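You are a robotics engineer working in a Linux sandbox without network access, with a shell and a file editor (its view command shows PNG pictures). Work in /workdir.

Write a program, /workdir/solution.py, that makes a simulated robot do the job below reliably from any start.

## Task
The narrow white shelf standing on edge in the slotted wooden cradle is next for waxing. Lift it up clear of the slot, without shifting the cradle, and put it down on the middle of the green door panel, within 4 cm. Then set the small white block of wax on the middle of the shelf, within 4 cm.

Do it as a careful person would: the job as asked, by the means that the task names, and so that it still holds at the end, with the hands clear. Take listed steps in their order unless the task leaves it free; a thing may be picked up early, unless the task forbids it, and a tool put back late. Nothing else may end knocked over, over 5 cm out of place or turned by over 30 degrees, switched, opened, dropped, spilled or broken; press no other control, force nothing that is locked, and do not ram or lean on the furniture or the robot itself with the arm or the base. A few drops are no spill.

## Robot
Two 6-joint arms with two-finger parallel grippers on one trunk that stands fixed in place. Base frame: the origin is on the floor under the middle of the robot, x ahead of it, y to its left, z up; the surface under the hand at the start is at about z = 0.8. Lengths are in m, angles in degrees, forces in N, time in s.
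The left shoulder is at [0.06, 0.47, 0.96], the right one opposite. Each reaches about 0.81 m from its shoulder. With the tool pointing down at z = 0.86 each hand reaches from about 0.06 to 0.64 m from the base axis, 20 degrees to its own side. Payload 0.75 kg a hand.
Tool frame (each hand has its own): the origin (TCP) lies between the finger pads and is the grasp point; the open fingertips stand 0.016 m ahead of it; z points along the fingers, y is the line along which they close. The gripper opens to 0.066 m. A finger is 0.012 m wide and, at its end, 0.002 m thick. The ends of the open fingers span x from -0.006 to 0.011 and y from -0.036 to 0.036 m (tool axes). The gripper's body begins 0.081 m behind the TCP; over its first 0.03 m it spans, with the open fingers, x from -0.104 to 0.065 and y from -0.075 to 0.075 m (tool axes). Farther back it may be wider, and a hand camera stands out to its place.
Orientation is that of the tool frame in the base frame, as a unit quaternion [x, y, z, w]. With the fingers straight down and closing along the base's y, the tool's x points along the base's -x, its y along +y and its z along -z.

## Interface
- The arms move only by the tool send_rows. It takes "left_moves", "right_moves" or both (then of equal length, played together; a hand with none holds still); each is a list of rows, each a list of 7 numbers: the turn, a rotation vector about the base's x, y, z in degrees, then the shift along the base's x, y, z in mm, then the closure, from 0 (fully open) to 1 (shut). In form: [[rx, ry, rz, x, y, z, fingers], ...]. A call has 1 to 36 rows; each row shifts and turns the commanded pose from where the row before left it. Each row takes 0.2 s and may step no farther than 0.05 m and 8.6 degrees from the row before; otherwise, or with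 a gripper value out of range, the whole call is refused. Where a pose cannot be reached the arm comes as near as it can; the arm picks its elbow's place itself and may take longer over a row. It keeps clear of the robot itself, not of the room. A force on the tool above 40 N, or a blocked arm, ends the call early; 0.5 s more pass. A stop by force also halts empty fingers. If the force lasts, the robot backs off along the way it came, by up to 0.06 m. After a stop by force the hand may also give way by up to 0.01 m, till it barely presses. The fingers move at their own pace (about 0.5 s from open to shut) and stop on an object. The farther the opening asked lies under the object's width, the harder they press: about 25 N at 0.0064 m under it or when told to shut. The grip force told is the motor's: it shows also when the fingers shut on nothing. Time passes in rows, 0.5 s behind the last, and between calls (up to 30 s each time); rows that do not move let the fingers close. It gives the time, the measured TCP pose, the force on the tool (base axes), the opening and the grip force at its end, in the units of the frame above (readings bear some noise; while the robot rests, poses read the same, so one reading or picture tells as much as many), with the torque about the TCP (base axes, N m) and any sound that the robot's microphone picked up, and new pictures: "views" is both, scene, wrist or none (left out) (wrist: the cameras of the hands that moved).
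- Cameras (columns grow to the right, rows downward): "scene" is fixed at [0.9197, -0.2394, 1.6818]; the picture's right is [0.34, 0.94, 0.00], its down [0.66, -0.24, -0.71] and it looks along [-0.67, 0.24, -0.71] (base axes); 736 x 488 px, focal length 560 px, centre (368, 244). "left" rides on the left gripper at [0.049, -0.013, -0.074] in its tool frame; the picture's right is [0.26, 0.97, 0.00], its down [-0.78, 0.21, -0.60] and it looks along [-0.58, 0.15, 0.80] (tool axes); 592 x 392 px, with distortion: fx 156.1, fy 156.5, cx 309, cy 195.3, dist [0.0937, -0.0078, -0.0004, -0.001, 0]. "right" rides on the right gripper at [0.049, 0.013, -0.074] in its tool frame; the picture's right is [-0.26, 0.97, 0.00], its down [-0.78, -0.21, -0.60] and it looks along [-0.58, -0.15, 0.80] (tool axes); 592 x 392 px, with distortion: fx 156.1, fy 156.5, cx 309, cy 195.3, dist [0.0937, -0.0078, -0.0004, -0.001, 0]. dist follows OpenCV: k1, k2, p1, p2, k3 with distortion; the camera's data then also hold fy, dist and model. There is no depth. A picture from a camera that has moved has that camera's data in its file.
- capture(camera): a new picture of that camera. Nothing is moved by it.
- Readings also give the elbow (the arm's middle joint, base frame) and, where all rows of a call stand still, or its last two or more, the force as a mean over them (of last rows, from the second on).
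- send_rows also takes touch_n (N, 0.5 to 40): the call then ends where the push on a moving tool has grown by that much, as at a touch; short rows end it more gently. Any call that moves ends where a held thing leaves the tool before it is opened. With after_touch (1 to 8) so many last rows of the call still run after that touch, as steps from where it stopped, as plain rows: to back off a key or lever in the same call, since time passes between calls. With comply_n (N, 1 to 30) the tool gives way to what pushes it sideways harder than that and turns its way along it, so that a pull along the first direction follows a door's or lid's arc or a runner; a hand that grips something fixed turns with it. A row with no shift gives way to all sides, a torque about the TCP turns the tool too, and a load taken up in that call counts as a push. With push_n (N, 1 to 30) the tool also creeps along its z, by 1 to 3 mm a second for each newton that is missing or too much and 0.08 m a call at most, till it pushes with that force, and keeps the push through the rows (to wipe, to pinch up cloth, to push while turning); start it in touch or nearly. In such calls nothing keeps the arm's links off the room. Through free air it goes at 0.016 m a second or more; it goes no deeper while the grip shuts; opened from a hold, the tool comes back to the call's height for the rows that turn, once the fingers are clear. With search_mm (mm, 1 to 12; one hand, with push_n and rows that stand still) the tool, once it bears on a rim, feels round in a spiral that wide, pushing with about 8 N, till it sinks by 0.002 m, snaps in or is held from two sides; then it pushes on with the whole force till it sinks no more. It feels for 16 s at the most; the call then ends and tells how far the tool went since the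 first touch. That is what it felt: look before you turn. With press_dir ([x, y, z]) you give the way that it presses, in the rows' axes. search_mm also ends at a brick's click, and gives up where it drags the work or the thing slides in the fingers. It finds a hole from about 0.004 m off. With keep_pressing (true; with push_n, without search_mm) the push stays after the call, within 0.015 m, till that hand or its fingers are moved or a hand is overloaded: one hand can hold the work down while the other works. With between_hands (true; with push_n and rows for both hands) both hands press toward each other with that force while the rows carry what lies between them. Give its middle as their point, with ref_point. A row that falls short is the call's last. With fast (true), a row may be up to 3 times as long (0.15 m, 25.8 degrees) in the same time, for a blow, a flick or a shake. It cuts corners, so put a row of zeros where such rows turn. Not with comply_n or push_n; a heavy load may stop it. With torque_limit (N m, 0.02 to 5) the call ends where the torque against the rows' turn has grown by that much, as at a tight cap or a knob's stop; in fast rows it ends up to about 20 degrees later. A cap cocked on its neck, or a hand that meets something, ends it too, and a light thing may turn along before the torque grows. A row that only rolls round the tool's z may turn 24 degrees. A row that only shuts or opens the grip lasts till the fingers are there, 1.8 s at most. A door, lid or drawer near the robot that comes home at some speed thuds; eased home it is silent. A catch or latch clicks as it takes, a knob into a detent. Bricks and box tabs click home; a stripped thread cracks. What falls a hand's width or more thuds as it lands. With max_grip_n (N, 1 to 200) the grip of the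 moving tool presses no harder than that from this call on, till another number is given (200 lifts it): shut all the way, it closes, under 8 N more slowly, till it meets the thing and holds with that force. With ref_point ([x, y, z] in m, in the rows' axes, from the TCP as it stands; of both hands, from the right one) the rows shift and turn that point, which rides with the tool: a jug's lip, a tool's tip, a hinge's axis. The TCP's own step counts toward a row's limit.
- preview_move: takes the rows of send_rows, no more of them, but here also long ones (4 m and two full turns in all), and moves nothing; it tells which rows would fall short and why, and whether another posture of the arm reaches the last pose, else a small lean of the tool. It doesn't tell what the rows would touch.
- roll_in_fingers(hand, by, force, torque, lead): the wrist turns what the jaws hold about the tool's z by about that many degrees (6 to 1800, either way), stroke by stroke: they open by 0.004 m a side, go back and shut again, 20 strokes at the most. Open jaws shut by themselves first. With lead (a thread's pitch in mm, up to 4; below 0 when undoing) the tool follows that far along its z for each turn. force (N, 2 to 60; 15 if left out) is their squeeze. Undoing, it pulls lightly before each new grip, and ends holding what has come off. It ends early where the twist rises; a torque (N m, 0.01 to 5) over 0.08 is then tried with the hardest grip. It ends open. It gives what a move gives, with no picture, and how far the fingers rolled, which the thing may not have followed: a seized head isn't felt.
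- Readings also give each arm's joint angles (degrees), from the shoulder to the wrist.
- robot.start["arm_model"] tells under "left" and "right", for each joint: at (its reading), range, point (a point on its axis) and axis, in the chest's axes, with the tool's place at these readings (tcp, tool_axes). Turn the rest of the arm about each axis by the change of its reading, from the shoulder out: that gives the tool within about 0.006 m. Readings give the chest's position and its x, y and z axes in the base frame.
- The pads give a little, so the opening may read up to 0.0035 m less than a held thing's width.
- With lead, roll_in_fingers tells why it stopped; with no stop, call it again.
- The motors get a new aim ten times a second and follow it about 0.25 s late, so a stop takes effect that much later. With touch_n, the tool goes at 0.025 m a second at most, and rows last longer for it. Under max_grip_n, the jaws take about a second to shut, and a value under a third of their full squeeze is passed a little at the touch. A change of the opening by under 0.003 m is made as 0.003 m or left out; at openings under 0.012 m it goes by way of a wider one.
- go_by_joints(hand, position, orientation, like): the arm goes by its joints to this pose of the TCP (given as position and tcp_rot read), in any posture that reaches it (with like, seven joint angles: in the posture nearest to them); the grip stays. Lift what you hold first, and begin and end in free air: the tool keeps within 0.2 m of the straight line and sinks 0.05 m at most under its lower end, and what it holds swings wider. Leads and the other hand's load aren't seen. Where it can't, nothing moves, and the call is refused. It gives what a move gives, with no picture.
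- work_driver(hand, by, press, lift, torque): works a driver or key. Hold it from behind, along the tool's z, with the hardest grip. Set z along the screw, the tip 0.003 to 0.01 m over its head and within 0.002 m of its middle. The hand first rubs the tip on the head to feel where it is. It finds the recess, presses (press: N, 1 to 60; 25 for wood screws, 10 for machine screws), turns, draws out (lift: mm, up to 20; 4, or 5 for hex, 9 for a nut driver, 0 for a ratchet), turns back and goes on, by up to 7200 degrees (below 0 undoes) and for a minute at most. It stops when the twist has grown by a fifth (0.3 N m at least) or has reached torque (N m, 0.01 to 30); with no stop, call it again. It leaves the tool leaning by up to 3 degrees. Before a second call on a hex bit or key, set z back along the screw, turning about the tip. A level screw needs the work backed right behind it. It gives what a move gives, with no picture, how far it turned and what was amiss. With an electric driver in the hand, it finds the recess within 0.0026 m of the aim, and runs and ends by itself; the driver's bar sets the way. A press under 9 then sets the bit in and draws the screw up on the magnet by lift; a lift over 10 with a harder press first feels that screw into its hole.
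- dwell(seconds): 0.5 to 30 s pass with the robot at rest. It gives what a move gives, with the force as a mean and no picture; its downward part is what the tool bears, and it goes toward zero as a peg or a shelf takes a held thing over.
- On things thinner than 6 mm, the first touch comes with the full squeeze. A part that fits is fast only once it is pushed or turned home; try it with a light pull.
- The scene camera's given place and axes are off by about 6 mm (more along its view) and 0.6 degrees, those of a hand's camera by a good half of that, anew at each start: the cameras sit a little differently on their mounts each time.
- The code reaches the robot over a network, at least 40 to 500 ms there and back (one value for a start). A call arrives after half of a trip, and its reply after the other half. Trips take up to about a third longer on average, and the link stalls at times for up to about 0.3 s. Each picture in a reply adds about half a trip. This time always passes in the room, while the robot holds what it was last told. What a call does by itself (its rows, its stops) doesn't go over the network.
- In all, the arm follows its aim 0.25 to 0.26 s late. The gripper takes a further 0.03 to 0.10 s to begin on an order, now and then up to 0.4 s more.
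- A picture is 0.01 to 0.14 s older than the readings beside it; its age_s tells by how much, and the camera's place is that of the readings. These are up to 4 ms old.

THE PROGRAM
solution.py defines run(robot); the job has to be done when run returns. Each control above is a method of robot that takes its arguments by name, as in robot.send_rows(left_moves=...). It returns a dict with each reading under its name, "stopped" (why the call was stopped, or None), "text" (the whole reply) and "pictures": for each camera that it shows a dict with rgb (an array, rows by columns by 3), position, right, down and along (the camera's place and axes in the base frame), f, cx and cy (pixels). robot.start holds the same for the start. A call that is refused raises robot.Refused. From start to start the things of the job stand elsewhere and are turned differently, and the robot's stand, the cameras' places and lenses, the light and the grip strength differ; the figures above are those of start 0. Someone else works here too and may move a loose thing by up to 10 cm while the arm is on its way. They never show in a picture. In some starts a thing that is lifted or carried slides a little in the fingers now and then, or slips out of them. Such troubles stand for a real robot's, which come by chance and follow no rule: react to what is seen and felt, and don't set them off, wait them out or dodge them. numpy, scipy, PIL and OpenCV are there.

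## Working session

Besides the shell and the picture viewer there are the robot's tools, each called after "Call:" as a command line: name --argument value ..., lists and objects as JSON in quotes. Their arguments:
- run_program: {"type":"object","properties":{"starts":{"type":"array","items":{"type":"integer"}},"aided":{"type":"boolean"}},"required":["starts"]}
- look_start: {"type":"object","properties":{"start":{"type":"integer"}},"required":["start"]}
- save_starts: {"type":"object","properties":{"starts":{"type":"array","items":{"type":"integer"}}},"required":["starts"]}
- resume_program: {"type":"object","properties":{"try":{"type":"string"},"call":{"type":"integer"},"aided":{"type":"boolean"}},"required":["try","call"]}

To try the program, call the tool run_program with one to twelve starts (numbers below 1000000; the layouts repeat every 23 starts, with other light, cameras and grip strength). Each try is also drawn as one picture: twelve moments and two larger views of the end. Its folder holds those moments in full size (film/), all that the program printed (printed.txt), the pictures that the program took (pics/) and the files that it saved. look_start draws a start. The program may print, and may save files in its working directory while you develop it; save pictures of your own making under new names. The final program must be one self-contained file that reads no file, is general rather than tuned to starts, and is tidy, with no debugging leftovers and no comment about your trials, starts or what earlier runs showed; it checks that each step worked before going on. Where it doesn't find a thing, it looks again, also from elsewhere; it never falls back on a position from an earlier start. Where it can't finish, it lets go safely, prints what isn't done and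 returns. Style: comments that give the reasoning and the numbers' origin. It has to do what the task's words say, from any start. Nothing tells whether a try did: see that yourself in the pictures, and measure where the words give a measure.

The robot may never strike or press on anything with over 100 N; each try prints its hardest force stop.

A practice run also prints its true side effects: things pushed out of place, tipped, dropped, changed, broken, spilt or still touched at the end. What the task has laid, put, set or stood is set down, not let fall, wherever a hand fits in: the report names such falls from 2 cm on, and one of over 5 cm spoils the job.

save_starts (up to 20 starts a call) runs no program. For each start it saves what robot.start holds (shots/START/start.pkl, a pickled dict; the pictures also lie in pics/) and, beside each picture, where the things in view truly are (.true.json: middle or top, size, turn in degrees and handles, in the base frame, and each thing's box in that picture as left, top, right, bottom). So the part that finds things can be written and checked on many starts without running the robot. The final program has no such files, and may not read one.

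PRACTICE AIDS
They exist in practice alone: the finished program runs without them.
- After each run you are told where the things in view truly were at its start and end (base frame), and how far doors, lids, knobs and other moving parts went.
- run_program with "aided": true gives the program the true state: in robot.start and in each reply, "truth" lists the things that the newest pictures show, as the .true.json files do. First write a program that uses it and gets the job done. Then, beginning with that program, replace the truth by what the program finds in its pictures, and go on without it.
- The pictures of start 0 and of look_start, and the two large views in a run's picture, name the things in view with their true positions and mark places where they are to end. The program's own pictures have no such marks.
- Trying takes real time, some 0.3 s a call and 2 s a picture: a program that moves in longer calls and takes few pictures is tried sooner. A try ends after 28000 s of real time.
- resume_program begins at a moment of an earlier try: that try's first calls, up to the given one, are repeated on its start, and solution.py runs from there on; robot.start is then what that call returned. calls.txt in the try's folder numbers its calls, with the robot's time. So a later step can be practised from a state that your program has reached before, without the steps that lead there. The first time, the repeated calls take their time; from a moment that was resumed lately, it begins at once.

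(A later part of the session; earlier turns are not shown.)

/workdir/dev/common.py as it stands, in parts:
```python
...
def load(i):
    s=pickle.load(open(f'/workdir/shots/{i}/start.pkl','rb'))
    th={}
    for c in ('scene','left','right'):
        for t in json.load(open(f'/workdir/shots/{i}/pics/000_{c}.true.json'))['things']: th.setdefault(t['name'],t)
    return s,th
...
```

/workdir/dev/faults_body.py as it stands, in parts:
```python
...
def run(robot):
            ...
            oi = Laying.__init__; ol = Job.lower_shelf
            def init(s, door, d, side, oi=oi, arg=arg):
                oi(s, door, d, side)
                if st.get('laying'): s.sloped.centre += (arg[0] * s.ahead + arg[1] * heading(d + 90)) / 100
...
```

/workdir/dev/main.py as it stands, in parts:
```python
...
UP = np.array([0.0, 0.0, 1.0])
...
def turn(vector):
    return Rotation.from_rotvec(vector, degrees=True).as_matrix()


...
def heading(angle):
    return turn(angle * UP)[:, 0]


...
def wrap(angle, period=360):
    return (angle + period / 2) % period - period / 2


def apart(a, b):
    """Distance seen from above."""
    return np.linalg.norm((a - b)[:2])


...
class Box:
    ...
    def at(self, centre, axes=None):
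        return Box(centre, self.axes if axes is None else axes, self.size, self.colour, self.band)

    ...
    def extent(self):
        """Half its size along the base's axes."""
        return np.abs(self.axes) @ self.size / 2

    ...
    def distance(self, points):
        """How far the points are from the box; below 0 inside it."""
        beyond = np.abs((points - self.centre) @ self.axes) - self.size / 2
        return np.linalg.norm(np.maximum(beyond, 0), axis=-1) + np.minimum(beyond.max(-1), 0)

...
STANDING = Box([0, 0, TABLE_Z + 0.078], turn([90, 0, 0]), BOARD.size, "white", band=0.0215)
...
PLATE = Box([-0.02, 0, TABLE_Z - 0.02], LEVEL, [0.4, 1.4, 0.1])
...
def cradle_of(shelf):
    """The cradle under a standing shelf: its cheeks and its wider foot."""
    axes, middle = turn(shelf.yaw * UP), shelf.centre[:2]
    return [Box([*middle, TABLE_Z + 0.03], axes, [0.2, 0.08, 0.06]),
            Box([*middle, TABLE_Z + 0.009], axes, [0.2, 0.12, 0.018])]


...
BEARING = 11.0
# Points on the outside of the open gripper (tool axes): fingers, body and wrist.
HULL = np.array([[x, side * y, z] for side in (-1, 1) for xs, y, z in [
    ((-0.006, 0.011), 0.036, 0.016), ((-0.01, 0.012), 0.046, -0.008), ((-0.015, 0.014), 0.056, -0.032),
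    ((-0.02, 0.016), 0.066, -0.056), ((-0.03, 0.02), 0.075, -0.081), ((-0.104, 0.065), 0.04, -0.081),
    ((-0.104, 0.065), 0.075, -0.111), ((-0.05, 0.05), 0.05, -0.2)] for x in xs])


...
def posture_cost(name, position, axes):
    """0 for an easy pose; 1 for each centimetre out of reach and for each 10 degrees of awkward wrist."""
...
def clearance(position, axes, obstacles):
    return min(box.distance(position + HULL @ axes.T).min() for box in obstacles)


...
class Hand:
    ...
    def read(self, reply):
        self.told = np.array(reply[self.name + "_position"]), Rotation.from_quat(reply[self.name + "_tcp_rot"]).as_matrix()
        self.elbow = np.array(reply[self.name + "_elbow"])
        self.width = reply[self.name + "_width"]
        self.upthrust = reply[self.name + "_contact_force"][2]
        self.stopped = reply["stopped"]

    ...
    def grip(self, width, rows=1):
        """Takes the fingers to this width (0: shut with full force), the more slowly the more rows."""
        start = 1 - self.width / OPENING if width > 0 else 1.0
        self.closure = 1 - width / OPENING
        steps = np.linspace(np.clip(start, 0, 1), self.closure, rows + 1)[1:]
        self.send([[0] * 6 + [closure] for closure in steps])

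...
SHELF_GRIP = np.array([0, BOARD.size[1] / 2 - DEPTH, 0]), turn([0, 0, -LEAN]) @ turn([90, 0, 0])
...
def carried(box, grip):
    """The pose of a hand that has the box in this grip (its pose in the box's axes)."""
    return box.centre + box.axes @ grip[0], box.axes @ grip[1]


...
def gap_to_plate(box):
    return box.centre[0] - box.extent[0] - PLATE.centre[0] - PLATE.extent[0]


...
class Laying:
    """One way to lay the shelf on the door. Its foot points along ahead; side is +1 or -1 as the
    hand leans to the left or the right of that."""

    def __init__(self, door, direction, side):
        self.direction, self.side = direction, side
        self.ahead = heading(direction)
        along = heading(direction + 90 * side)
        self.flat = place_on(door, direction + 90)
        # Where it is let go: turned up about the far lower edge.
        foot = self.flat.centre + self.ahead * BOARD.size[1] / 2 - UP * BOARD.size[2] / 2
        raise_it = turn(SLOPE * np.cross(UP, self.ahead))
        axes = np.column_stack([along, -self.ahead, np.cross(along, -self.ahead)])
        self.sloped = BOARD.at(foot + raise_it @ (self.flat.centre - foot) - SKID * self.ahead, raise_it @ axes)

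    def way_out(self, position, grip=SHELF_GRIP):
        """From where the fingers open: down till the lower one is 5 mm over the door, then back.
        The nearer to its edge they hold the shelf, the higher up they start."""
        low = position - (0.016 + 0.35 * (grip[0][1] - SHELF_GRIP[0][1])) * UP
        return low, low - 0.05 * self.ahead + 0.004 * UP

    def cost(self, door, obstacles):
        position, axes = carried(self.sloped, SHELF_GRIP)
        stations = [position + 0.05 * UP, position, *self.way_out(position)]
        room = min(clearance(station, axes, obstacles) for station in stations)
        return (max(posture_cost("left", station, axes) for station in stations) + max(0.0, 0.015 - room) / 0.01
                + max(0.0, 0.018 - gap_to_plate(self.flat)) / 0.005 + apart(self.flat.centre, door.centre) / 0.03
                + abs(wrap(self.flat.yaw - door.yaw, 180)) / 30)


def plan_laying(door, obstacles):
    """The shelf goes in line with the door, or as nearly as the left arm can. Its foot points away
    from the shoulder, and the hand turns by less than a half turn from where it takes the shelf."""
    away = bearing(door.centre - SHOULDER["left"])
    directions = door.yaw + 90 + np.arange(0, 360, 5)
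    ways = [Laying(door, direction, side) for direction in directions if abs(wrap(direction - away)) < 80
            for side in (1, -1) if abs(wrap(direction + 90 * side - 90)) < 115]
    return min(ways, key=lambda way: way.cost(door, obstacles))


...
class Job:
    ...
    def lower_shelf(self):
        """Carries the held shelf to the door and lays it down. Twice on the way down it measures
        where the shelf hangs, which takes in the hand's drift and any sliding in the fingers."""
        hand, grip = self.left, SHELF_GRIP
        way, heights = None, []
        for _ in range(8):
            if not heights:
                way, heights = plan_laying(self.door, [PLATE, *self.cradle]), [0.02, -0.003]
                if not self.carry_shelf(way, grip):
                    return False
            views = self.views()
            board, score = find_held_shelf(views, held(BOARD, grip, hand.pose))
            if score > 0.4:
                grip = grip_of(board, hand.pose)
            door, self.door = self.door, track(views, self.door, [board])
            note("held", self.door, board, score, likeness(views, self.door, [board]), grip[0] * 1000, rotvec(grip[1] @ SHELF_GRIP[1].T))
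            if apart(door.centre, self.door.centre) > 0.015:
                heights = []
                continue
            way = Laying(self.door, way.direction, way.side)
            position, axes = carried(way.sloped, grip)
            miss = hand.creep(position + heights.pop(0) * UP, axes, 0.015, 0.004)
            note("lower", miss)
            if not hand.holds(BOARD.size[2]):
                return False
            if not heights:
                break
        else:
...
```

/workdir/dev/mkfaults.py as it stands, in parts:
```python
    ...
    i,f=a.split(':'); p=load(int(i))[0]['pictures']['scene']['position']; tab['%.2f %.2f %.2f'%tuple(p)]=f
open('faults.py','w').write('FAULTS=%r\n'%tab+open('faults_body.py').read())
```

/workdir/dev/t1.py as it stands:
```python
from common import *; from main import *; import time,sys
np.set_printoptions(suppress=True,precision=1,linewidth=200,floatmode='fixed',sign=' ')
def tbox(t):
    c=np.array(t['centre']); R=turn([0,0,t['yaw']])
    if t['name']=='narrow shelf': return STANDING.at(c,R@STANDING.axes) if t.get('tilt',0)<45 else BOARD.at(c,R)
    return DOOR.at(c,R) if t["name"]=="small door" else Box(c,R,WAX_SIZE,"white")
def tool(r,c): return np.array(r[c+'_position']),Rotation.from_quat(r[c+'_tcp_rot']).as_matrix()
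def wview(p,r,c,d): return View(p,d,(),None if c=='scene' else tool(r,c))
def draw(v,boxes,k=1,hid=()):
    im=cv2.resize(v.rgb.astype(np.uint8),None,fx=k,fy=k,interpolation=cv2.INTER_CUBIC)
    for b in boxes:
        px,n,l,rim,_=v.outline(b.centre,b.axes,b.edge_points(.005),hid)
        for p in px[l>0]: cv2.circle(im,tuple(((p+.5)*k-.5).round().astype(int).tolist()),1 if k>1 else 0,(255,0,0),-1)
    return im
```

```bash
cd /workdir/dev && cat > t32.py <<'E'
import sys,pickle,re,numpy as np
sys.path.insert(0,'/workdir/dev')
from main import *
for run in sys.argv[1:]:
    log=pickle.load(open(run+'/log.pkl','rb'))
    tr={t['name']:t for t in log[0][1]['truth']}
    if 'narrow shelf' not in tr: print(run,'no truth'); continue
    c=tr['narrow shelf']['centre']; sh=STANDING.at(c,turn(90*UP)@STANDING.axes)
    cr=cradle_of(sh); o=[]
    for tag,r in log[1:]:
        if tag in('release_shelf','lower_shelf') and 'left_moves' in r['call']:
            p=np.array(r['left_position']);A=Rotation.from_quat(r['left_tcp_rot']).as_matrix()
            P=p+HULL@A.T; d=np.min([b.distance(P) for b in cr],0)
            o.append((d.min(),tag[0],HULL[d.argmin()]))
    print(run.split('/')[-1],' '.join('%s%.0f'%(t,d*1000) for d,t,_ in o),min(o,key=lambda x:x[0])[2])
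E
cd /workdir; python3 dev/t32.py runs/014_start35 runs/013_start58 runs/009_start12 runs/012_start49 runs/014_start26 runs/013_start55 runs/011_start9 runs/011_start32 runs/013_start44 runs/013_start40
```

```text
014_start35 l63 l49 l35 l28 l26 l26 l25 r20 r9 r6 r4 r6 r7 r7 r-1 r4 r6 r104 [-0.015  0.056 -0.032]
013_start58 l68 l55 l43 l37 l31 l31 r32 r26 r14 r9 r11 r13 r12 r16 r107 [-0.104  0.075 -0.111]
009_start12 l65 l52 l42 l32 l27 l26 l24 l25 l20 l20 l20 l15 l14 l114 [-0.015  0.056 -0.032]
012_start49 l80 l66 l56 l46 l37 l36 l31 l18 l10 l10 l21 l18 l19 l117 [-0.104  0.075 -0.111]
014_start26 l118 l103 l88 l76 l61 l49 l39 l37 r35 r29 r26 r23 r22 r22 r22 r119 [-0.104  0.075 -0.111]
013_start55 l91 l77 l65 l52 l45 l37 l36 r34 r24 r16 r13 r14 r18 r20 r17 r125 [-0.104  0.075 -0.111]
011_start9 l99 l86 l72 l62 l55 l41 l37 l35 l28 l20 l15 l17 l17 l20 l22 l129 [-0.104  0.075 -0.111]
011_start32 l99 l87 l73 l60 l52 l37 l33 l31 l29 l21 l15 l17 l18 l18 l22 l125 [-0.104  0.075 -0.111]
013_start44 l252 l245 l235 l228 l221 l220 l220 r218 r215 r223 r229 r229 r235 r249 r303 [0.011 0.036 0.016]
013_start40 l256 l252 l247 l241 l240 l236 l235 l235 r232 r229 r227 r229 r235 r242 r248 r258 r266 r264 r330 [ 0.065  0.04  -0.081]
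```

```bash
cd /workdir; for r in 013_start58 009_start12 012_start49 013_start55; do echo == $r; grep -E "held|lower_shelf|release_shelf| T[0-9]+ shelf" runs/$r/my.txt | tail -19 | cut -c1-170; done; ls runs/014_start35/film runs/014_start35/pics | head -80
```

```text
== 013_start58
        #38 lower_shelf left t69 p[0.4264, 0.0084, 0.9202] w0.0157 F[1.1, -1.4, 1.5]
        #39 lower_shelf left t70 p[0.4241, 0.0136, 0.9049] w0.0157 F[0.2, -3.4, 1.7]
        #40 lower_shelf left t71 p[0.4275, 0.0166, 0.901] w0.0157 F[-1.9, -1.2, 0.9]
      T41 shelf[0.428, -0.03, 0.876, -6.0, 54]
held <0.423 -0.036 0.808 y174.6 t0.0,0.0> <0.427 -0.029 0.877 y173.1 t-2.2,37.2> 0.7473 0.641 [3.6 50.7 8.0] [1.0 3.7 -3.5]
        #43 lower_shelf left t77 p[0.4273, 0.0147, 0.8875] w0.0157 F[2.5, -3.4, 3.3]
        #44 lower_shelf left t78 p[0.4257, 0.0161, 0.8776] w0.0157 F[2.2, -3.3, 4.0]
        #45 release_shelf left t81 p[0.4242, 0.0155, 0.8762] w0.0659 F[0.3, -0.4, 1.0]
        #46 release_shelf left t82 p[0.4249, 0.0161, 0.8685] w0.0659 F[-2.7, 1.5, 5.4]
        #47 release_shelf left t84 p[0.4252, 0.0159, 0.8571] w0.0659 F[-2.2, 1.1, 5.5]
        #48 release_shelf left t85 p[0.4255, 0.0224, 0.8534] w0.0650 F[9.6, -15.2, -3.0]
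        #49 release_shelf left t86 p[0.4253, 0.0341, 0.854] w0.0653 F[10.6, -12.0, -7.6]
        #50 release_shelf left t87 p[0.428, 0.0483, 0.854] w0.0656 F[10.9, -13.7, -7.2]
        #51 release_shelf left t88 p[0.4298, 0.0614, 0.8561] w0.0656 F[12.5, -12.8, -9.4]
        #52 release_shelf left t89 p[0.4316, 0.0662, 0.8613] w0.0656 F[9.5, -12.8, -9.8]
        #53 release_shelf left t91 p[0.4323, 0.0673, 0.9963] w0.0656 F[-1.8, -2.0, -7.3]
      T56 shelf[0.428, -0.029, 0.824, -3.0, 90]
  !! STOP 86 take_wax stopped in row 5 (left hand): the held thing left the tool; the commanded pose is now the measured one
      T129 shelf[0.428, -0.028, 0.824, -3.0, 90] wax[0.438, -0.029, 0.844, -54.0, 0]
== 009_start12
      T30 shelf[0.417, -0.041, 0.92, -9.0, 54] cradle[0.492, 0.22, 0.83, -90.0, 0]
held <0.423 -0.034 0.808 y174.6 t0.0,0.0> <0.418 -0.037 0.919 y170.9 t0.9,35.1> 0.8859 0.8983 [-2.5 46.0 -3.2] [-0.0 1.3 -3.8]
        #32 lower_shelf left t55 p[0.4292, 0.001, 0.9339] w0.0157 F[2.0, -1.1, 0.7]
        #33 lower_shelf left t56 p[0.4281, 0.0057, 0.9174] w0.0157 F[0.3, -3.4, 1.8]
        #34 lower_shelf left t57 p[0.4286, 0.0061, 0.905] w0.0157 F[-1.1, -0.1, 2.2]
      T35 shelf[0.424, -0.036, 0.883, -5.0, 55]
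held <0.423 -0.034 0.808 y174.6 t0.0,0.0> <0.424 -0.032 0.881 y174.7 t-0.3,33.9> 0.8737 0.816 [-1.2 45.0 1.4] [-1.5 2.0 -3.3]
        #37 lower_shelf left t58 p[0.428, 0.0073, 0.8905] w0.0157 F[-0.8, -2.4, 2.3]
        #38 lower_shelf left t60 p[0.4292, 0.0078, 0.8811] w0.0157 F[1.3, -3.4, 3.6]
        #39 lower_shelf left t63 p[0.4291, 0.0088, 0.8789] w0.0660 F[-1.3, 3.8, 1.5]
        #40 lower_shelf left t64 p[0.4303, 0.0088, 0.872] w0.0660 F[0.7, -0.5, 3.0]
        #41 lower_shelf left t65 p[0.4286, 0.0075, 0.8646] w0.0660 F[2.3, -3.9, 4.6]
        #42 lower_shelf left t66 p[0.4281, 0.0186, 0.8544] w0.0659 F[6.0, -10.7, -3.4]
        #43 lower_shelf left t68 p[0.4285, 0.0301, 0.8547] w0.0660 F[10.8, -14.1, -10.0]
        #44 lower_shelf left t69 p[0.4334, 0.0416, 0.8663] w0.0660 F[12.7, -12.9, -8.6]
        #45 lower_shelf left t70 p[0.4336, 0.054, 0.8682] w0.0660 F[12.0, -12.7, -9.5]
        #46 lower_shelf left t71 p[0.434, 0.0579, 0.8675] w0.0660 F[11.1, -12.3, -9.9]
        #47 lower_shelf left t73 p[0.4368, 0.0573, 1.001] w0.0660 F[-0.3, -0.4, -8.1]
      T50 shelf[0.426, -0.032, 0.824, -5.0, 90]
== 012_start49
      T31 shelf[0.358, -0.067, 0.919, -18.0, 54]
held <0.351 -0.055 0.808 y175.5 t0.0,0.0> <0.361 -0.070 0.919 y162.2 t-3.7,36.4> 0.7103 0.9083 [-1.0 54.7 6.1] [1.2 4.5 -0.9]
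        #33 lower_shelf left t55 p[0.3766, -0.0195, 0.9323] w0.0157 F[2.2, -1.7, 1.0]
        #34 lower_shelf left t56 p[0.381, -0.0111, 0.9199] w0.0157 F[0.7, -3.2, 1.8]
        #35 lower_shelf left t58 p[0.3815, -0.0039, 0.9057] w0.0157 F[-2.0, -0.5, 0.6]
      T36 shelf[0.365, -0.049, 0.88, -15.0, 55]
held <0.351 -0.055 0.808 y175.5 t0.0,0.0> <0.368 -0.051 0.880 y165.7 t-0.1,34.7> 0.7929 0.9022 [-1.1 55.0 7.0] [0.9 4.7 -0.9]
        #38 lower_shelf left t60 p[0.3825, -0.0026, 0.8894] w0.0157 F[-0.7, -0.4, 3.0]
        #39 lower_shelf left t62 p[0.3832, -0.0031, 0.8808] w0.0157 F[-3.3, 3.2, 3.4]
        #40 lower_shelf left t65 p[0.3846, -0.0028, 0.8809] w0.0661 F[0.8, 2.5, 1.0]
        #41 lower_shelf left t66 p[0.3864, -0.0028, 0.8748] w0.0661 F[0.6, -1.0, 3.8]
        #42 lower_shelf left t67 p[0.3845, -0.0028, 0.8625] w0.0661 F[-3.3, 3.2, 2.5]
        #43 lower_shelf left t69 p[0.3845, 0.0077, 0.8548] w0.0661 F[6.1, -8.0, -1.4]
        #44 lower_shelf left t70 p[0.3866, 0.0171, 0.8541] w0.0661 F[8.7, -13.0, -11.0]
        #45 lower_shelf left t71 p[0.3941, 0.029, 0.8653] w0.0661 F[10.3, -12.0, -7.6]
        #46 lower_shelf left t72 p[0.3977, 0.0412, 0.8634] w0.0661 F[10.2, -10.8, -9.5]
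        #47 lower_shelf left t73 p[0.3966, 0.046, 0.8643] w0.0661 F[11.0, -10.8, -9.2]
        #48 lower_shelf left t75 p[0.3991, 0.0447, 0.9983] w0.0661 F[-0.6, -0.3, -7.9]
      T51 shelf[0.368, -0.042, 0.824, -15.0, 90]
== 013_start55
        #36 lower_shelf left t52 p[0.3767, 0.0011, 0.9407] w0.0156 F[-1.6, -1.3, 1.7]
        #37 lower_shelf left t53 p[0.3782, 0.002, 0.9265] w0.0156 F[0.7, -1.2, 2.3]
        #38 lower_shelf left t54 p[0.3807, 0.0033, 0.9116] w0.0156 F[0.6, -1.4, 1.7]
        #39 lower_shelf left t55 p[0.3817, 0.0032, 0.9002] w0.0156 F[-0.4, -0.9, 1.9]
      T40 shelf[0.368, -0.025, 0.866, -16.0, 52]
held <0.353 -0.034 0.808 y-0.4 t0.0,0.0> <0.368 -0.029 0.866 y164.4 t1.6,37.1> 0.7955 0.8222 [-3.6 48.6 -6.9] [3.2 0.7 2.3]
        #42 lower_shelf left t57 p[0.3846, 0.0027, 0.8916] w0.0159 F[1.2, -1.7, 3.7]
        #43 lower_shelf left t58 p[0.3855, 0.0033, 0.8904] w0.0159 F[0.3, -0.1, 5.1]
        #44 release_shelf left t61 p[0.386, 0.0058, 0.8853] w0.0660 F[3.9, -1.2, 1.9]
        #45 release_shelf left t62 p[0.386, 0.0052, 0.8739] w0.0660 F[-2.4, 3.9, 3.6]
        #46 release_shelf left t63 p[0.3831, 0.0041, 0.8674] w0.0660 F[-6.5, 6.2, 3.0]
        #47 release_shelf left t64 p[0.385, 0.0101, 0.865] w0.0651 F[7.6, -11.4, -1.6]
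        #48 release_shelf left t65 p[0.3884, 0.0204, 0.865] w0.0653 F[7.4, -8.0, -5.9]
        #49 release_shelf left t66 p[0.3935, 0.0351, 0.8667] w0.0660 F[9.6, -9.8, -9.3]
        #50 release_shelf left t67 p[0.3963, 0.0464, 0.8721] w0.0660 F[10.9, -10.1, -7.6]
        #51 release_shelf left t68 p[0.3988, 0.0511, 0.8753] w0.0660 F[9.1, -8.0, -9.7]
        #52 release_shelf left t69 p[0.4022, 0.0504, 1.0099] w0.0660 F[0.2, -1.4, -8.3]
      T55 shelf[0.368, -0.028, 0.824, -16.0, 90]
  !! STOP 73 take_wax stopped in row 5 (left hand): the held thing left the tool; the commanded pose is now the measured one
runs/014_start35/film:
00_0s.png
01_26s.png
02_45s.png
03_68s.png
04_84s.png
05_111s.png
06_130s.png
07_146s.png
08_169s.png
09_199s.png
10_238s.png
11_254s.png

runs/014_start35/pics:
000_left.json
000_left.png
000_right.json
000_right.png
000_scene.json
000_scene.png
002_scene.json
002_scene.png
003_right.json
003_right.png
006_scene.json
006_scene.png
007_left.json
007_left.png
010_left.json
010_left.png
013_left.json
013_left.png
027_scene.json
027_scene.png
028_right.json
028_right.png
031_scene.json
031_scene.png
032_left.json
032_left.png
035_left.json
035_left.png
039_left.json
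039_left.png
054_scene.json
054_scene.png
055_right.json
055_right.png
058_scene.json
058_scene.png
059_left.json
059_left.png
062_left.json
062_left.png
066_left.json
066_left.png
091_scene.json
091_scene.png
092_right.json
092_right.png
096_scene.json
096_scene.png
097_right.json
097_right.png
117_scene.json
117_scene.png
118_right.json
118_right.png
121_left.json
121_left.png
126_left.json
126_left.png
134_scene.json
134_scene.png
135_right.json
135_right.png
139_left.json
139_left.png
143_left.json
```

```bash
cd /workdir/dev && cat > t33.py <<'E'
import sys,pickle,re,numpy as np
sys.path.insert(0,'/workdir/dev')
from main import *
def seg(a,b,n=12): return np.linspace(a,b,n)
fing=np.concatenate([seg([x0,s*.036,.016],[x1,s*.075,-.081]) for s in(1,-1) for x0,x1 in((-.006,-.03),(.011,.02))])
rail=np.concatenate([seg([-.03,s*.075,z],[.02,s*.075,z]) for s in(1,-1) for z in(-.081,-.111)])
hous=np.concatenate([seg([-.104,s*.035,-.081],[-.104,s*.035,-.17]) for s in(1,-1)]+[seg([-.104,s*.035,-.081],[-.03,s*.035,-.081]) for s in(1,-1)])
corner=np.concatenate([seg([-.104,s*.075,z],[-.03,s*.075,z]) for s in(1,-1) for z in(-.081,-.111)])
parts=dict(fing=fing,rail=rail,hous=hous,corner=corner)
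if __name__=='__main__':
  for run,c in (('014_start35',[.482,.221,.878]),('013_start58',[.49,.22,.878])):
    log=pickle.load(open('/workdir/runs/'+run+'/log.pkl','rb'))
    cr=cradle_of(STANDING.at(c,turn(90*UP)@STANDING.axes))
    for tag,r in log[1:]:
        if tag in('release_shelf',) and 'left_moves' in r['call']:
            p=np.array(r['left_position'])-.012*UP;A=Rotation.from_quat(r['left_tcp_rot']).as_matrix()
            print(run,p.round(3),{k:[int(b.distance(p+v@A.T).min()*1000) for b in cr] for k,v in parts.items()})
  print(A.round(2))
E
python3 t33.py
```

```text
014_start35 [0.429 0.023 0.855] {'fing': [17, 16], 'rail': [20, 19], 'hous': [16, 54], 'corner': [-13, 19]}
014_start35 [0.428 0.024 0.843] {'fing': [18, 5], 'rail': [21, 8], 'hous': [5, 42], 'corner': [-22, 8]}
014_start35 [0.431 0.022 0.842] {'fing': [15, 3], 'rail': [18, 5], 'hous': [1, 39], 'corner': [-25, 5]}
014_start35 [0.432 0.025 0.841] {'fing': [13, 2], 'rail': [16, 3], 'hous': [0, 38], 'corner': [-26, 4]}
014_start35 [0.431 0.036 0.841] {'fing': [13, 0], 'rail': [18, 5], 'hous': [1, 39], 'corner': [-24, 5]}
014_start35 [0.432 0.047 0.841] {'fing': [10, 0], 'rail': [17, 5], 'hous': [2, 40], 'corner': [-25, 6]}
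014_start35 [0.433 0.059 0.842] {'fing': [6, -2], 'rail': [15, 5], 'hous': [2, 40], 'corner': [-25, 6]}
014_start35 [0.435 0.077 0.832] {'fing': [2, -8], 'rail': [15, -1], 'hous': [-4, 32], 'corner': [-29, -1]}
014_start35 [0.435 0.076 0.838] {'fing': [2, -7], 'rail': [15, 2], 'hous': [0, 37], 'corner': [-27, 3]}
014_start35 [0.435 0.073 0.842] {'fing': [3, -4], 'rail': [15, 5], 'hous': [2, 39], 'corner': [-26, 6]}
014_start35 [0.439 0.065 0.983] {'fing': [92, 130], 'rail': [104, 141], 'hous': [139, 180], 'corner': [105, 146]}
013_start58 [0.424 0.016 0.864] {'fing': [31, 31], 'rail': [33, 34], 'hous': [30, 67], 'corner': [-1, 34]}
013_start58 [0.425 0.016 0.856] {'fing': [30, 24], 'rail': [32, 27], 'hous': [22, 60], 'corner': [-7, 26]}
013_start58 [0.425 0.016 0.845] {'fing': [30, 15], 'rail': [32, 17], 'hous': [11, 48], 'corner': [-16, 15]}
013_start58 [0.426 0.022 0.841] {'fing': [27, 9], 'rail': [31, 13], 'hous': [6, 43], 'corner': [-20, 10]}
013_start58 [0.425 0.034 0.842] {'fing': [26, 7], 'rail': [31, 15], 'hous': [8, 44], 'corner': [-19, 12]}
013_start58 [0.428 0.048 0.842] {'fing': [21, 3], 'rail': [29, 15], 'hous': [8, 45], 'corner': [-19, 13]}
013_start58 [0.43  0.061 0.844] {'fing': [17, 1], 'rail': [27, 15], 'hous': [10, 46], 'corner': [-17, 14]}
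013_start58 [0.432 0.066 0.849] {'fing': [15, 4], 'rail': [26, 17], 'hous': [13, 50], 'corner': [-15, 17]}
013_start58 [0.432 0.067 0.984] {'fing': [95, 133], 'rail': [113, 150], 'hous': [145, 185], 'corner': [113, 152]}
[[-0.91 -0.04  0.4 ]
 [-0.35  0.56 -0.75]
 [-0.2  -0.83 -0.52]]
```

```bash
cd /workdir && python3 - <<'E'
from PIL import Image
a=Image.open('runs/014_start35/pics/096_scene.png');b=Image.open('runs/014_start35/pics/097_right.png')
A=a.crop((300,130,600,400)).resize((750,675),Image.LANCZOS);B=b.crop((250,60,500,285)).resize((750,675),Image.LANCZOS)
M=Image.new('RGB',(1500,675));M.paste(A,(0,0));M.paste(B,(750,0));M.save('/tmp/a.png')
E
```

```text
(no output)
```

View /tmp/a.png

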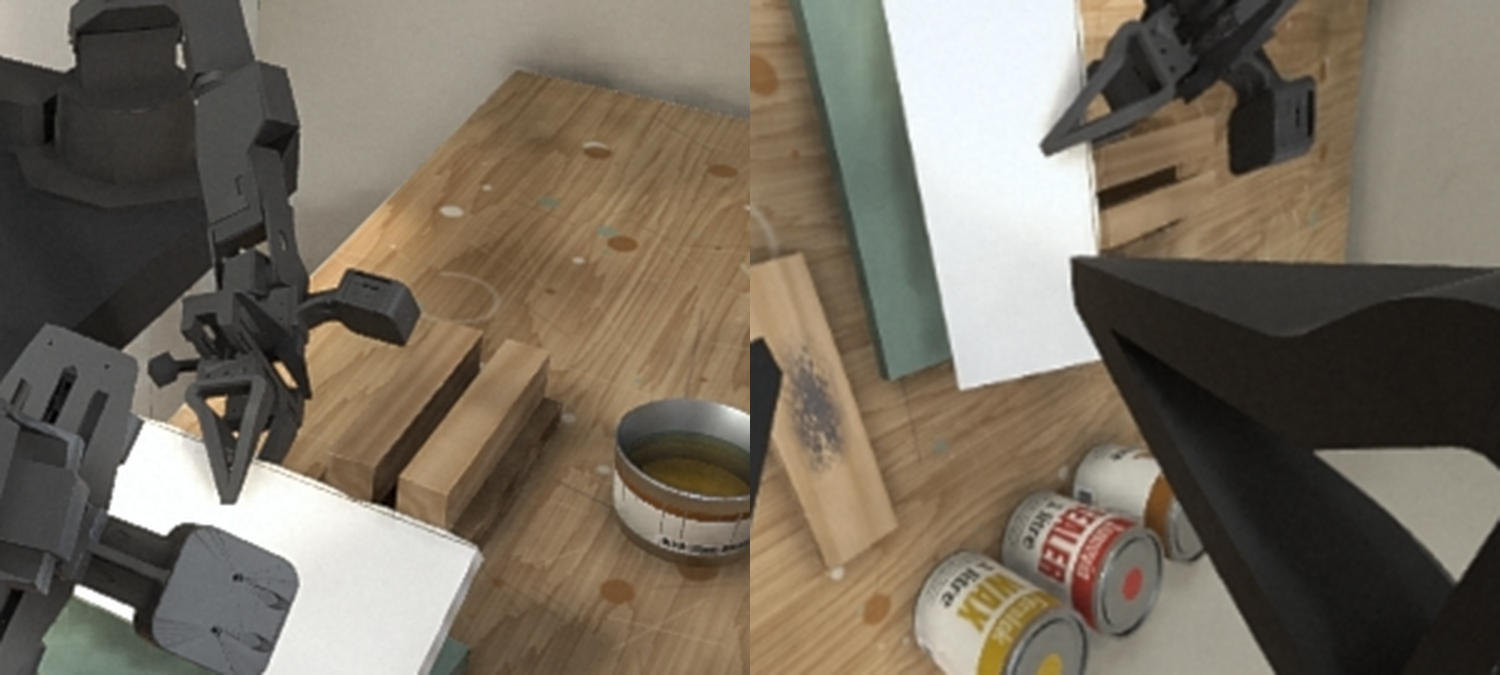

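```bash
cd /workdir/dev && cp main.py main_v4.py && cat > t34.py <<'E'
from t1 import *
import main
from t33 import parts
for i in (3,9,12,2,21,6,13,0):
    s,th=load(i)
    D=tbox(th['small door']); S=tbox(th['narrow shelf']); cr=cradle_of(S)
    w0=plan_laying(D,[PLATE,*cr]); print('layout',i,'now',w0.direction%360)
    for d in range(-20,31,10):
        w=Laying(D,w0.direction+d,w0.side); p,A=carried(w.sloped,SHELF_GRIP)
        low,out=w.way_out(p); f=A[:,2]*[1,1,0]; out2=low-0.05*f/(f@w.ahead)+0.004*UP
        def cl(q): return ' '.join('%s %3d/%3d'%(k,min(b.distance(q+v@A.T).min() for b in cr)*1000,PLATE.distance(q+v@A.T).min()*1000) for k,v in parts.items() if k!='corner')
        print('  %4d gap %3d post %.2f | low %s | out %s | diag %s'%(w.direction%360,gap_to_plate(w.flat)*1000,max(posture_cost('left',q,A) for q in(p+.05*UP,p,low,out)),cl(low),cl(out),cl(out2)))
E
python3 t34.py
```

```text
layout 3 now 260.0
   240 gap  16 post 0.00 | low fing  39/187 rail  15/204 hous  64/246 | out fing  -4/212 rail  -6/229 hous  29/270 | diag fing   7/188 rail   7/205 hous  29/247
   250 gap  14 post 0.00 | low fing  42/180 rail  36/177 hous  58/226 | out fing  14/197 rail  14/194 hous  30/244 | diag fing  38/170 rail  40/168 hous  36/218
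   260 gap  17 post 0.41 | low fing  53/156 rail  53/149 hous  50/206 | out fing  39/164 rail  44/158 hous  37/215 | diag fing  61/137 rail  65/130 hous  44/188
   270 gap  24 post 2.92 | low fing  72/132 rail  72/122 hous  46/185 | out fing  61/133 rail  71/122 hous  46/186 | diag fing  87/104 rail  97/ 95 hous  61/159
   280 gap  17 post 2.21 | low fing  95/111 rail  96/ 97 hous  58/164 | out fing  84/102 rail 102/ 89 hous  66/158 | diag fing 111/ 75 rail 128/ 63 hous  89/132
   290 gap  14 post 2.96 | low fing 115/ 91 rail 120/ 75 hous  80/145 | out fing 105/ 75 rail 133/ 60 hous  97/131 | diag fing 132/ 48 rail 159/ 38 hous 121/107
layout 9 now 259.0
   239 gap  21 post 0.00 | low fing  30/192 rail   6/211 hous  56/251 | out fing  -7/218 rail -10/235 hous  26/276 | diag fing   0/194 rail   0/213 hous  27/254
   249 gap  19 post 0.00 | low fing  31/187 rail  28/185 hous  50/233 | out fing   6/205 rail   6/203 hous  28/251 | diag fing  32/179 rail  32/176 hous  34/226
   259 gap  21 post 0.08 | low fing  44/163 rail  44/156 hous  44/213 | out fing  32/173 rail  39/166 hous  35/223 | diag fing  53/145 rail  58/139 hous  42/196
   269 gap  28 post 1.69 | low fing  64/140 rail  64/129 hous  42/192 | out fing  52/141 rail  64/131 hous  43/194 | diag fing  78/112 rail  89/103 hous  55/167
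   279 gap  22 post 2.47 | low fing  85/118 rail  87/104 hous  52/171 | out fing  74/110 rail  94/ 97 hous  60/165 | diag fing 101/ 82 rail 121/ 71 hous  82/139
   289 gap  19 post 2.28 | low fing 105/ 98 rail 111/ 82 hous  73/152 | out fing  94/ 82 rail 125/ 68 hous  89/138 | diag fing 122/ 56 rail 151/ 44 hous 113/114
layout 12 now 265.0
   245 gap  73 post 0.00 | low fing  21/243 rail  -2/250 hous  47/293 | out fing  -9/265 rail -15/271 hous  25/315 | diag fing -11/240 rail -10/245 hous  25/290
   255 gap  73 post 0.00 | low fing  13/227 rail   4/221 hous  41/274 | out fing -11/240 rail  -9/234 hous  25/287 | diag fing   8/212 rail   8/207 hous  28/260
   265 gap  79 post 0.44 | low fing  21/203 rail  21/193 hous  38/253 | out fing  11/207 rail  14/198 hous  29/258 | diag fing  30/179 rail  41/170 hous  36/230
   275 gap  79 post 2.77 | low fing  41/180 rail  41/167 hous  36/232 | out fing  29/176 rail  45/163 hous  37/228 | diag fing  51/148 rail  67/135 hous  45/201
   285 gap  73 post 3.22 | low fing  59/160 rail  61/143 hous  39/211 | out fing  48/147 rail  71/131 hous  47/200 | diag fing  73/119 rail  96/104 hous  63/173
   295 gap  73 post 3.48 | low fing  79/142 rail  84/122 hous  52/192 | out fing  68/121 rail 100/103 hous  70/173 | diag fing  95/ 95 rail 125/ 78 hous  91/149
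layout 2 now 340.0
   320 gap  30 post 4.55 | low fing 180/ 73 rail 173/ 70 hous 232/ 74 | out fing 191/ 39 rail 191/ 39 hous 241/ 67 | diag fing 165/ 55 rail 165/ 55 hous 215/ 72
   330 gap  33 post 0.85 | low fing 214/ 45 rail 212/ 44 hous 262/ 68 | out fing 235/ 21 rail 235/ 21 hous 280/ 58 | diag fing 209/ 26 rail 211/ 26 hous 255/ 62
   340 gap  53 post 0.00 | low fing 238/ 35 rail 238/ 35 hous 283/ 66 | out fing 256/ 17 rail 257/ 15 hous 305/ 55 | diag fing 231/ 20 rail 234/ 18 hous 282/ 57
   350 gap  78 post 0.00 | low fing 250/ 28 rail 250/ 28 hous 299/ 65 | out fing 271/ 10 rail 274/ 10 hous 325/ 55 | diag fing 247/ 11 rail 253/ 11 hous 303/ 55
     0 gap 104 post 2.56 | low fing 257/ 26 rail 261/ 26 hous 311/ 66 | out fing 282/  8 rail 292/ 10 hous 343/ 55 | diag fing 258/  8 rail 273/ 10 hous 324/ 55
    10 gap  78 post 5.59 | low fing 261/ 27 rail 271/ 22 hous 323/ 66 | out fing 290/  7 rail 308/ 10 hous 360/ 55 | diag fing 268/  6 rail 293/ 10 hous 343/ 55
layout 21 now 2.0
   342 gap  28 post 0.00 | low fing 211/ 17 rail 216/ 16 hous 264/ 55 | out fing 232/  6 rail 246/ 10 hous 294/ 55 | diag fing 208/  8 rail 229/ 10 hous 276/ 55
   352 gap  35 post 0.00 | low fing 225/  6 rail 240/  6 hous 289/ 51 | out fing 251/  0 rail 277/ 10 hous 324/ 55 | diag fing 229/  1 rail 263/ 10 hous 308/ 55
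     2 gap  51 post 0.00 | low fing 225/  4 rail 251/  6 hous 299/ 51 | out fing 257/  0 rail 292/ 10 hous 338/ 55 | diag fing 239/  0 rail 281/ 10 hous 324/ 55
    12 gap  30 post 0.00 | low fing 222/  4 rail 258/  6 hous 305/ 51 | out fing 260/  0 rail 302/ 10 hous 346/ 55 | diag fing 244/  0 rail 294/ 10 hous 335/ 55
    22 gap  19 post 0.00 | low fing 216/  6 rail 259/  6 hous 303/ 54 | out fing 257/  3 rail 305/ 10 hous 347/ 55 | diag fing 244/  1 rail 300/ 10 hous 338/ 55
    32 gap   0 post 0.00 | low fing 216/  6 rail 268/  6 hous 309/ 58 | out fing 261/  4 rail 316/ 10 hous 356/ 55 | diag fing 252/  1 rail 314/ 10 hous 349/ 55
layout 6 now 5.0
   345 gap  36 post 0.00 | low fing 278/ 17 rail 278/ 15 hous 326/ 54 | out fing 298/  6 rail 299/ 10 hous 349/ 55 | diag fing 274/  7 rail 277/ 10 hous 327/ 55
   355 gap  62 post 0.00 | low fing 286/ 13 rail 288/ 11 hous 339/ 53 | out fing 310/  3 rail 317/ 10 hous 368/ 55 | diag fing 286/  4 rail 297/ 10 hous 347/ 55
     5 gap  62 post 0.00 | low fing 292/  7 rail 299/  7 hous 351/ 53 | out fing 318/  3 rail 334/ 10 hous 385/ 55 | diag fing 296/  2 rail 317/ 10 hous 367/ 55
    15 gap  36 post 0.00 | low fing 293/  6 rail 310/  6 hous 362/ 53 | out fing 325/  3 rail 350/ 10 hous 400/ 55 | diag fing 305/  1 rail 337/ 10 hous 385/ 55
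    25 gap  30 post 3.30 | low fing 288/ 14 rail 312/ 14 hous 362/ 63 | out fing 324/  6 rail 355/ 10 hous 405/ 55 | diag fing 306/  4 rail 344/ 10 hous 392/ 55
    35 gap  13 post 7.57 | low fing 287/ 19 rail 322/ 19 hous 369/ 70 | out fing 328/  7 rail 368/ 10 hous 415/ 56 | diag fing 314/  4 rail 361/ 10 hous 405/ 55
layout 13 now 340.0
   320 gap -15 post 1.51 | low fing 177/ 31 rail 170/ 31 hous 230/ 61 | out fing 187/ 17 rail 187/ 18 hous 238/ 55 | diag fing 161/ 23 rail 161/ 23 hous 211/ 59
   330 gap   1 post 0.40 | low fing 200/ 21 rail 198/ 21 hous 251/ 58 | out fing 220/ 11 rail 220/ 11 hous 266/ 55 | diag fing 194/ 16 rail 195/ 15 hous 241/ 55
   340 gap  21 post 0.00 | low fing 225/ 17 rail 225/ 16 hous 271/ 55 | out fing 246/  6 rail 246/ 10 hous 293/ 55 | diag fing 221/  9 rail 223/ 10 hous 269/ 55
   350 gap  29 post 1.40 | low fing 249/  6 rail 249/  6 hous 298/ 51 | out fing 270/  1 rail 273/ 10 hous 324/ 55 | diag fing 246/  1 rail 252/ 10 hous 302/ 55
     0 gap  54 post 4.18 | low fing 257/  4 rail 261/  6 hous 311/ 51 | out fing 282/  0 rail 292/ 10 hous 343/ 55 | diag fing 258/  0 rail 273/ 10 hous 324/ 55
    10 gap  30 post 7.71 | low fing 261/  3 rail 270/  6 hous 322/ 51 | out fing 289/  0 rail 307/ 10 hous 359/ 55 | diag fing 267/  0 rail 291/ 10 hous 341/ 55
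layout 0 now 1.4210854715202004e-14
   340 gap  53 post 0.27 | low fing 238/ 35 rail 238/ 35 hous 283/ 66 | out fing 256/ 17 rail 257/ 15 hous 305/ 55 | diag fing 231/ 20 rail 234/ 18 hous 282/ 57
   350 gap  78 post 0.00 | low fing 250/ 28 rail 250/ 28 hous 299/ 65 | out fing 271/ 10 rail 274/ 10 hous 325/ 55 | diag fing 247/ 11 rail 253/ 11 hous 303/ 55
     0 gap 104 post 0.00 | low fing 257/ 26 rail 261/ 26 hous 311/ 66 | out fing 282/  8 rail 292/ 10 hous 343/ 55 | diag fing 258/  8 rail 273/ 10 hous 324/ 55
    10 gap  78 post 0.00 | low fing 261/ 27 rail 271/ 22 hous 323/ 66 | out fing 290/  7 rail 308/ 10 hous 360/ 55 | diag fing 268/  6 rail 293/ 10 hous 343/ 55
    20 gap  53 post 0.00 | low fing 263/ 26 rail 282/ 22 hous 333/ 69 | out fing 296/  7 rail 324/ 10 hous 374/ 55 | diag fing 277/  6 rail 312/ 10 hous 360/ 55
    30 gap  33 post 0.00 | low fing 263/ 27 rail 293/ 22 hous 342/ 74 | out fing 302/  8 rail 338/ 10 hous 386/ 56 | diag fing 286/  6 rail 330/ 10 hous 375/ 55
```

```bash
cd /workdir/dev && python3 - <<'E'
s=open('main.py').read()
def rep(a,b):
    global s
    assert s.count(a)==1,(s.count(a),a)
    s=s.replace(a,b)
rep('''# Points on the outside of the open gripper (tool axes): fingers, body and wrist.
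HULL = np.array([[x, side * y, z] for side in (-1, 1) for xs, y, z in [
    ((-0.006, 0.011), 0.036, 0.016), ((-0.01, 0.012), 0.046, -0.008), ((-0.015, 0.014), 0.056, -0.032),
    ((-0.02, 0.016), 0.066, -0.056), ((-0.03, 0.02), 0.075, -0.081), ((-0.104, 0.065), 0.04, -0.081),
    ((-0.104, 0.065), 0.075, -0.111), ((-0.05, 0.05), 0.05, -0.2)] for x in xs])
''','''# Points on the outside of the open gripper (tool axes). Each part runs between two rectangles
# (least x, most x, half width in y, z): the fingers, their rail, the housing and camera, the wrist.
HULL = np.array([[x, side * y, z] for ends in [
    ((-0.006, 0.011, 0.036, 0.016), (-0.025, 0.02, 0.075, -0.081)),
    ((-0.025, 0.02, 0.075, -0.081), (-0.025, 0.02, 0.075, -0.111)),
    ((-0.104, 0.065, 0.035, -0.081), (-0.104, 0.065, 0.035, -0.15)),
    ((-0.05, 0.05, 0.05, -0.111), (-0.05, 0.05, 0.05, -0.2))]
    for *xs, y, z in np.linspace(*ends, 8) for x in xs for side in (-1, 1)])
''')
rep('''    hand leans to the left or the right of that."""

    def __init__(self, door, direction, side):
        self.direction, self.side = direction, side
        self.ahead = heading(direction)
        along = heading(direction + 90 * side)
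''','''    hand leans to the left or the right of that, and it swerves that way by swerve as it draws back."""

    def __init__(self, door, direction, side, swerve):
        self.choice = direction, side, swerve
        self.ahead, along = heading(direction), heading(direction + 90 * side)
        self.aside = swerve * along
''')
rep('''        The nearer to its edge they hold the shelf, the higher up they start."""
        low = position - (0.016 + 0.35 * (grip[0][1] - SHELF_GRIP[0][1])) * UP
        return low, low - 0.05 * self.ahead + 0.004 * UP

    def cost(self, door, obstacles):
        position, axes = carried(self.sloped, SHELF_GRIP)
        stations = [position + 0.05 * UP, position, *self.way_out(position)]
        room = min(clearance(station, axes, obstacles) for station in stations)
        return (max(posture_cost("left", station, axes) for station in stations) + max(0.0, 0.015 - room) / 0.01
                + max(0.0, 0.018 - gap_to_plate(self.flat)) / 0.005 + apart(self.flat.centre, door.centre) / 0.03
                + abs(wrap(self.flat.yaw - door.yaw, 180)) / 30)


def plan_laying(door, obstacles):
''','''        The nearer to its edge they hold the shelf, the higher up and the farther back they start."""
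        slid = 0.6 * (grip[0][1] - SHELF_GRIP[0][1]) * self.sloped.axes[:, 1]   # the rest is the hand's drift
        low = position - (0.016 + slid[2]) * UP
        return low, low - (0.05 + slid @ self.ahead) * self.ahead + self.aside + 0.004 * UP

    def cost(self, door, cradle):
        """The light cradle gives way to any touch, so it gets more room than the plate."""
        position, axes = carried(self.sloped, SHELF_GRIP)
        stations = [position + 0.05 * UP, position, *self.way_out(position)]
        cramped = sum(max(0.0, room - min(clearance(station, axes, boxes) for station in stations))
                      for room, boxes in ((0.01, [PLATE]), (0.04, cradle)))
        return (max(posture_cost("left", station, axes) for station in stations) + cramped / 0.01
                + max(0.0, 0.018 - gap_to_plate(self.flat)) / 0.005 + apart(self.flat.centre, door.centre) / 0.03
                + abs(wrap(self.flat.yaw - door.yaw, 180)) / 30 + np.linalg.norm(self.aside) / 0.08)


def plan_laying(door, cradle):
''')
rep('''    ways = [Laying(door, direction, side) for direction in directions if abs(wrap(direction - away)) < 80
            for side in (1, -1) if abs(wrap(direction + 90 * side - 90)) < 115]
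    return min(ways, key=lambda way: way.cost(door, obstacles))
''','''    ways = [Laying(door, direction, side, swerve) for direction in directions if abs(wrap(direction - away)) < 80
            for side in (1, -1) if abs(wrap(direction + 90 * side - 90)) < 115 for swerve in (0, 0.025)]
    return min(ways, key=lambda way: way.cost(door, cradle))
''')
rep("plan_laying(self.door, [PLATE, *self.cradle])","plan_laying(self.door, self.cradle)")
rep("Laying(self.door, way.direction, way.side)","Laying(self.door, *way.choice)")
open('main.py','w').write(s)
s=open('faults_body.py').read()
rep("def init(s, door, d, side, oi=oi, arg=arg):\n                oi(s, door, d, side)","def init(s, door, d, side, sw, oi=oi, arg=arg):\n                oi(s, door, d, side, sw)")
open('faults_body.py','w').write(s)
E
cat > t22.py <<'E'
from t1 import *
import time
for i in range(23):
    s,th=load(i)
    D=tbox(th['small door']); S=tbox(th['narrow shelf']); cr=cradle_of(S)
    t=time.time(); w=plan_laying(D,cr); t=time.time()-t
    p,A=carried(w.sloped,SHELF_GRIP); st=[p,*w.way_out(p)]
    f=lambda t:'(%.3f %.3f %4d)'%(*t['centre'][:2],t['yaw'])
    print(i,'door',f(th['small door']),'| dir %.0f side %d sw %.3f off %.3f dyaw %.0f near %.3f cost %.2f'%(w.choice[0]%360,*w.choice[1:],apart(w.flat.centre,D.centre),wrap(w.flat.yaw-D.yaw,180),w.flat.centre[0]-w.flat.extent[0],w.cost(D,cr)),'post %.2f'%max(posture_cost('left',q,A) for q in st+[p+.05*UP]),'plate',[int(clearance(q,A,[PLATE])*1000) for q in st],'cradle',[int(clearance(q,A,cr)*1000) for q in st],'%.2fs'%t)
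E
python3 t22.py
```

```text
0 door (0.345 -0.039  -90) | dir 0 side 1 sw 0.000 off 0.000 dyaw 0 near 0.285 cost 0.15 post 0.00 plate [39, 26, 8] cradle [225, 221, 256] 0.04s
1 door (0.395 -0.170  -90) | dir 0 side 1 sw 0.000 off 0.000 dyaw 0 near 0.335 cost 0.06 post 0.06 plate [68, 58, 29] cradle [225, 221, 256] 0.04s
2 door (0.345 -0.207  -90) | dir 350 side 1 sw 0.000 off 0.000 dyaw -10 near 0.258 cost 0.33 post 0.00 plate [41, 28, 10] cradle [210, 205, 234] 0.04s
3 door (0.347 -0.052  175) | dir 260 side -1 sw 0.000 off 0.018 dyaw -5 near 0.197 cost 1.38 post 0.41 plate [117, 109, 118] cradle [64, 50, 41] 0.04s
4 door (0.343 -0.130  -90) | dir 0 side 1 sw 0.000 off 0.000 dyaw 0 near 0.283 cost 0.15 post 0.00 plate [37, 24, 8] cradle [225, 221, 256] 0.04s
5 door (0.345 -0.218  -90) | dir 345 side 1 sw 0.000 off 0.000 dyaw -15 near 0.246 cost 0.50 post 0.00 plate [43, 31, 12] cradle [202, 197, 223] 0.04s
6 door (0.316 -0.121   95) | dir 5 side 1 sw 0.000 off 0.000 dyaw -0 near 0.242 cost 0.61 post 0.00 plate [22, 7, 3] cradle [268, 264, 301] 0.04s
7 door (0.345 -0.115  -90) | dir 0 side 1 sw 0.000 off 0.000 dyaw 0 near 0.285 cost 0.15 post 0.00 plate [39, 26, 8] cradle [225, 221, 256] 0.04s
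8 door (0.395 -0.107  -90) | dir 0 side 1 sw 0.000 off 0.000 dyaw 0 near 0.335 cost 0.00 post 0.00 plate [68, 58, 29] cradle [225, 221, 256] 0.04s
9 door (0.352 -0.030   -1) | dir 259 side -1 sw 0.025 off 0.018 dyaw -10 near 0.201 cost 1.32 post 0.08 plate [123, 115, 104] cradle [55, 46, 43] 0.04s
10 door (0.345 -0.089  -90) | dir 0 side 1 sw 0.000 off 0.000 dyaw 0 near 0.285 cost 0.15 post 0.00 plate [39, 26, 8] cradle [225, 221, 256] 0.04s
11 door (0.345 -0.119  -90) | dir 0 side 1 sw 0.000 off 0.000 dyaw 0 near 0.285 cost 0.15 post 0.00 plate [39, 26, 8] cradle [225, 221, 256] 0.04s
12 door (0.424 -0.037  175) | dir 270 side -1 sw 0.025 off 0.000 dyaw 5 near 0.264 cost 1.86 post 1.00 plate [145, 137, 118] cradle [38, 36, 39] 0.04s
13 door (0.295 -0.230  -90) | dir 340 side 1 sw 0.000 off 0.018 dyaw -20 near 0.202 cost 1.62 post 0.00 plate [33, 17, 6] cradle [180, 176, 198] 0.04s
14 door (0.305 -0.230  -90) | dir 340 side 1 sw 0.000 off 0.016 dyaw -20 near 0.210 cost 1.35 post 0.00 plate [34, 19, 8] cradle [182, 177, 200] 0.04s
15 door (0.345 -0.163  -90) | dir 0 side 1 sw 0.000 off 0.000 dyaw 0 near 0.285 cost 0.15 post 0.00 plate [39, 26, 8] cradle [225, 221, 256] 0.04s
16 door (0.395 -0.072  -90) | dir 0 side 1 sw 0.000 off 0.000 dyaw 0 near 0.335 cost 0.00 post 0.00 plate [68, 58, 29] cradle [225, 221, 256] 0.04s
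17 door (0.345 -0.151  -90) | dir 0 side 1 sw 0.000 off 0.000 dyaw 0 near 0.285 cost 0.15 post 0.00 plate [39, 26, 8] cradle [225, 221, 256] 0.04s
18 door (0.345 -0.170  -90) | dir 0 side 1 sw 0.000 off 0.000 dyaw 0 near 0.285 cost 0.15 post 0.00 plate [39, 26, 8] cradle [225, 221, 256] 0.04s
19 door (0.345 -0.220  -90) | dir 345 side 1 sw 0.000 off 0.000 dyaw -15 near 0.246 cost 0.58 post 0.08 plate [43, 31, 12] cradle [202, 197, 223] 0.04s
20 door (0.326 -0.129   88) | dir 358 side 1 sw 0.000 off 0.000 dyaw 0 near 0.260 cost 0.38 post 0.00 plate [29, 16, 6] cradle [198, 192, 233] 0.04s
21 door (0.297 -0.012   92) | dir 2 side 1 sw 0.000 off 0.000 dyaw 0 near 0.231 cost 0.84 post 0.00 plate [20, 4, 1] cradle [229, 222, 257] 0.04s
22 door (0.324 -0.161   91) | dir 1 side 1 sw 0.000 off 0.000 dyaw -0 near 0.261 cost 0.50 post 0.00 plate [26, 13, 4] cradle [218, 214, 253] 0.04s
```

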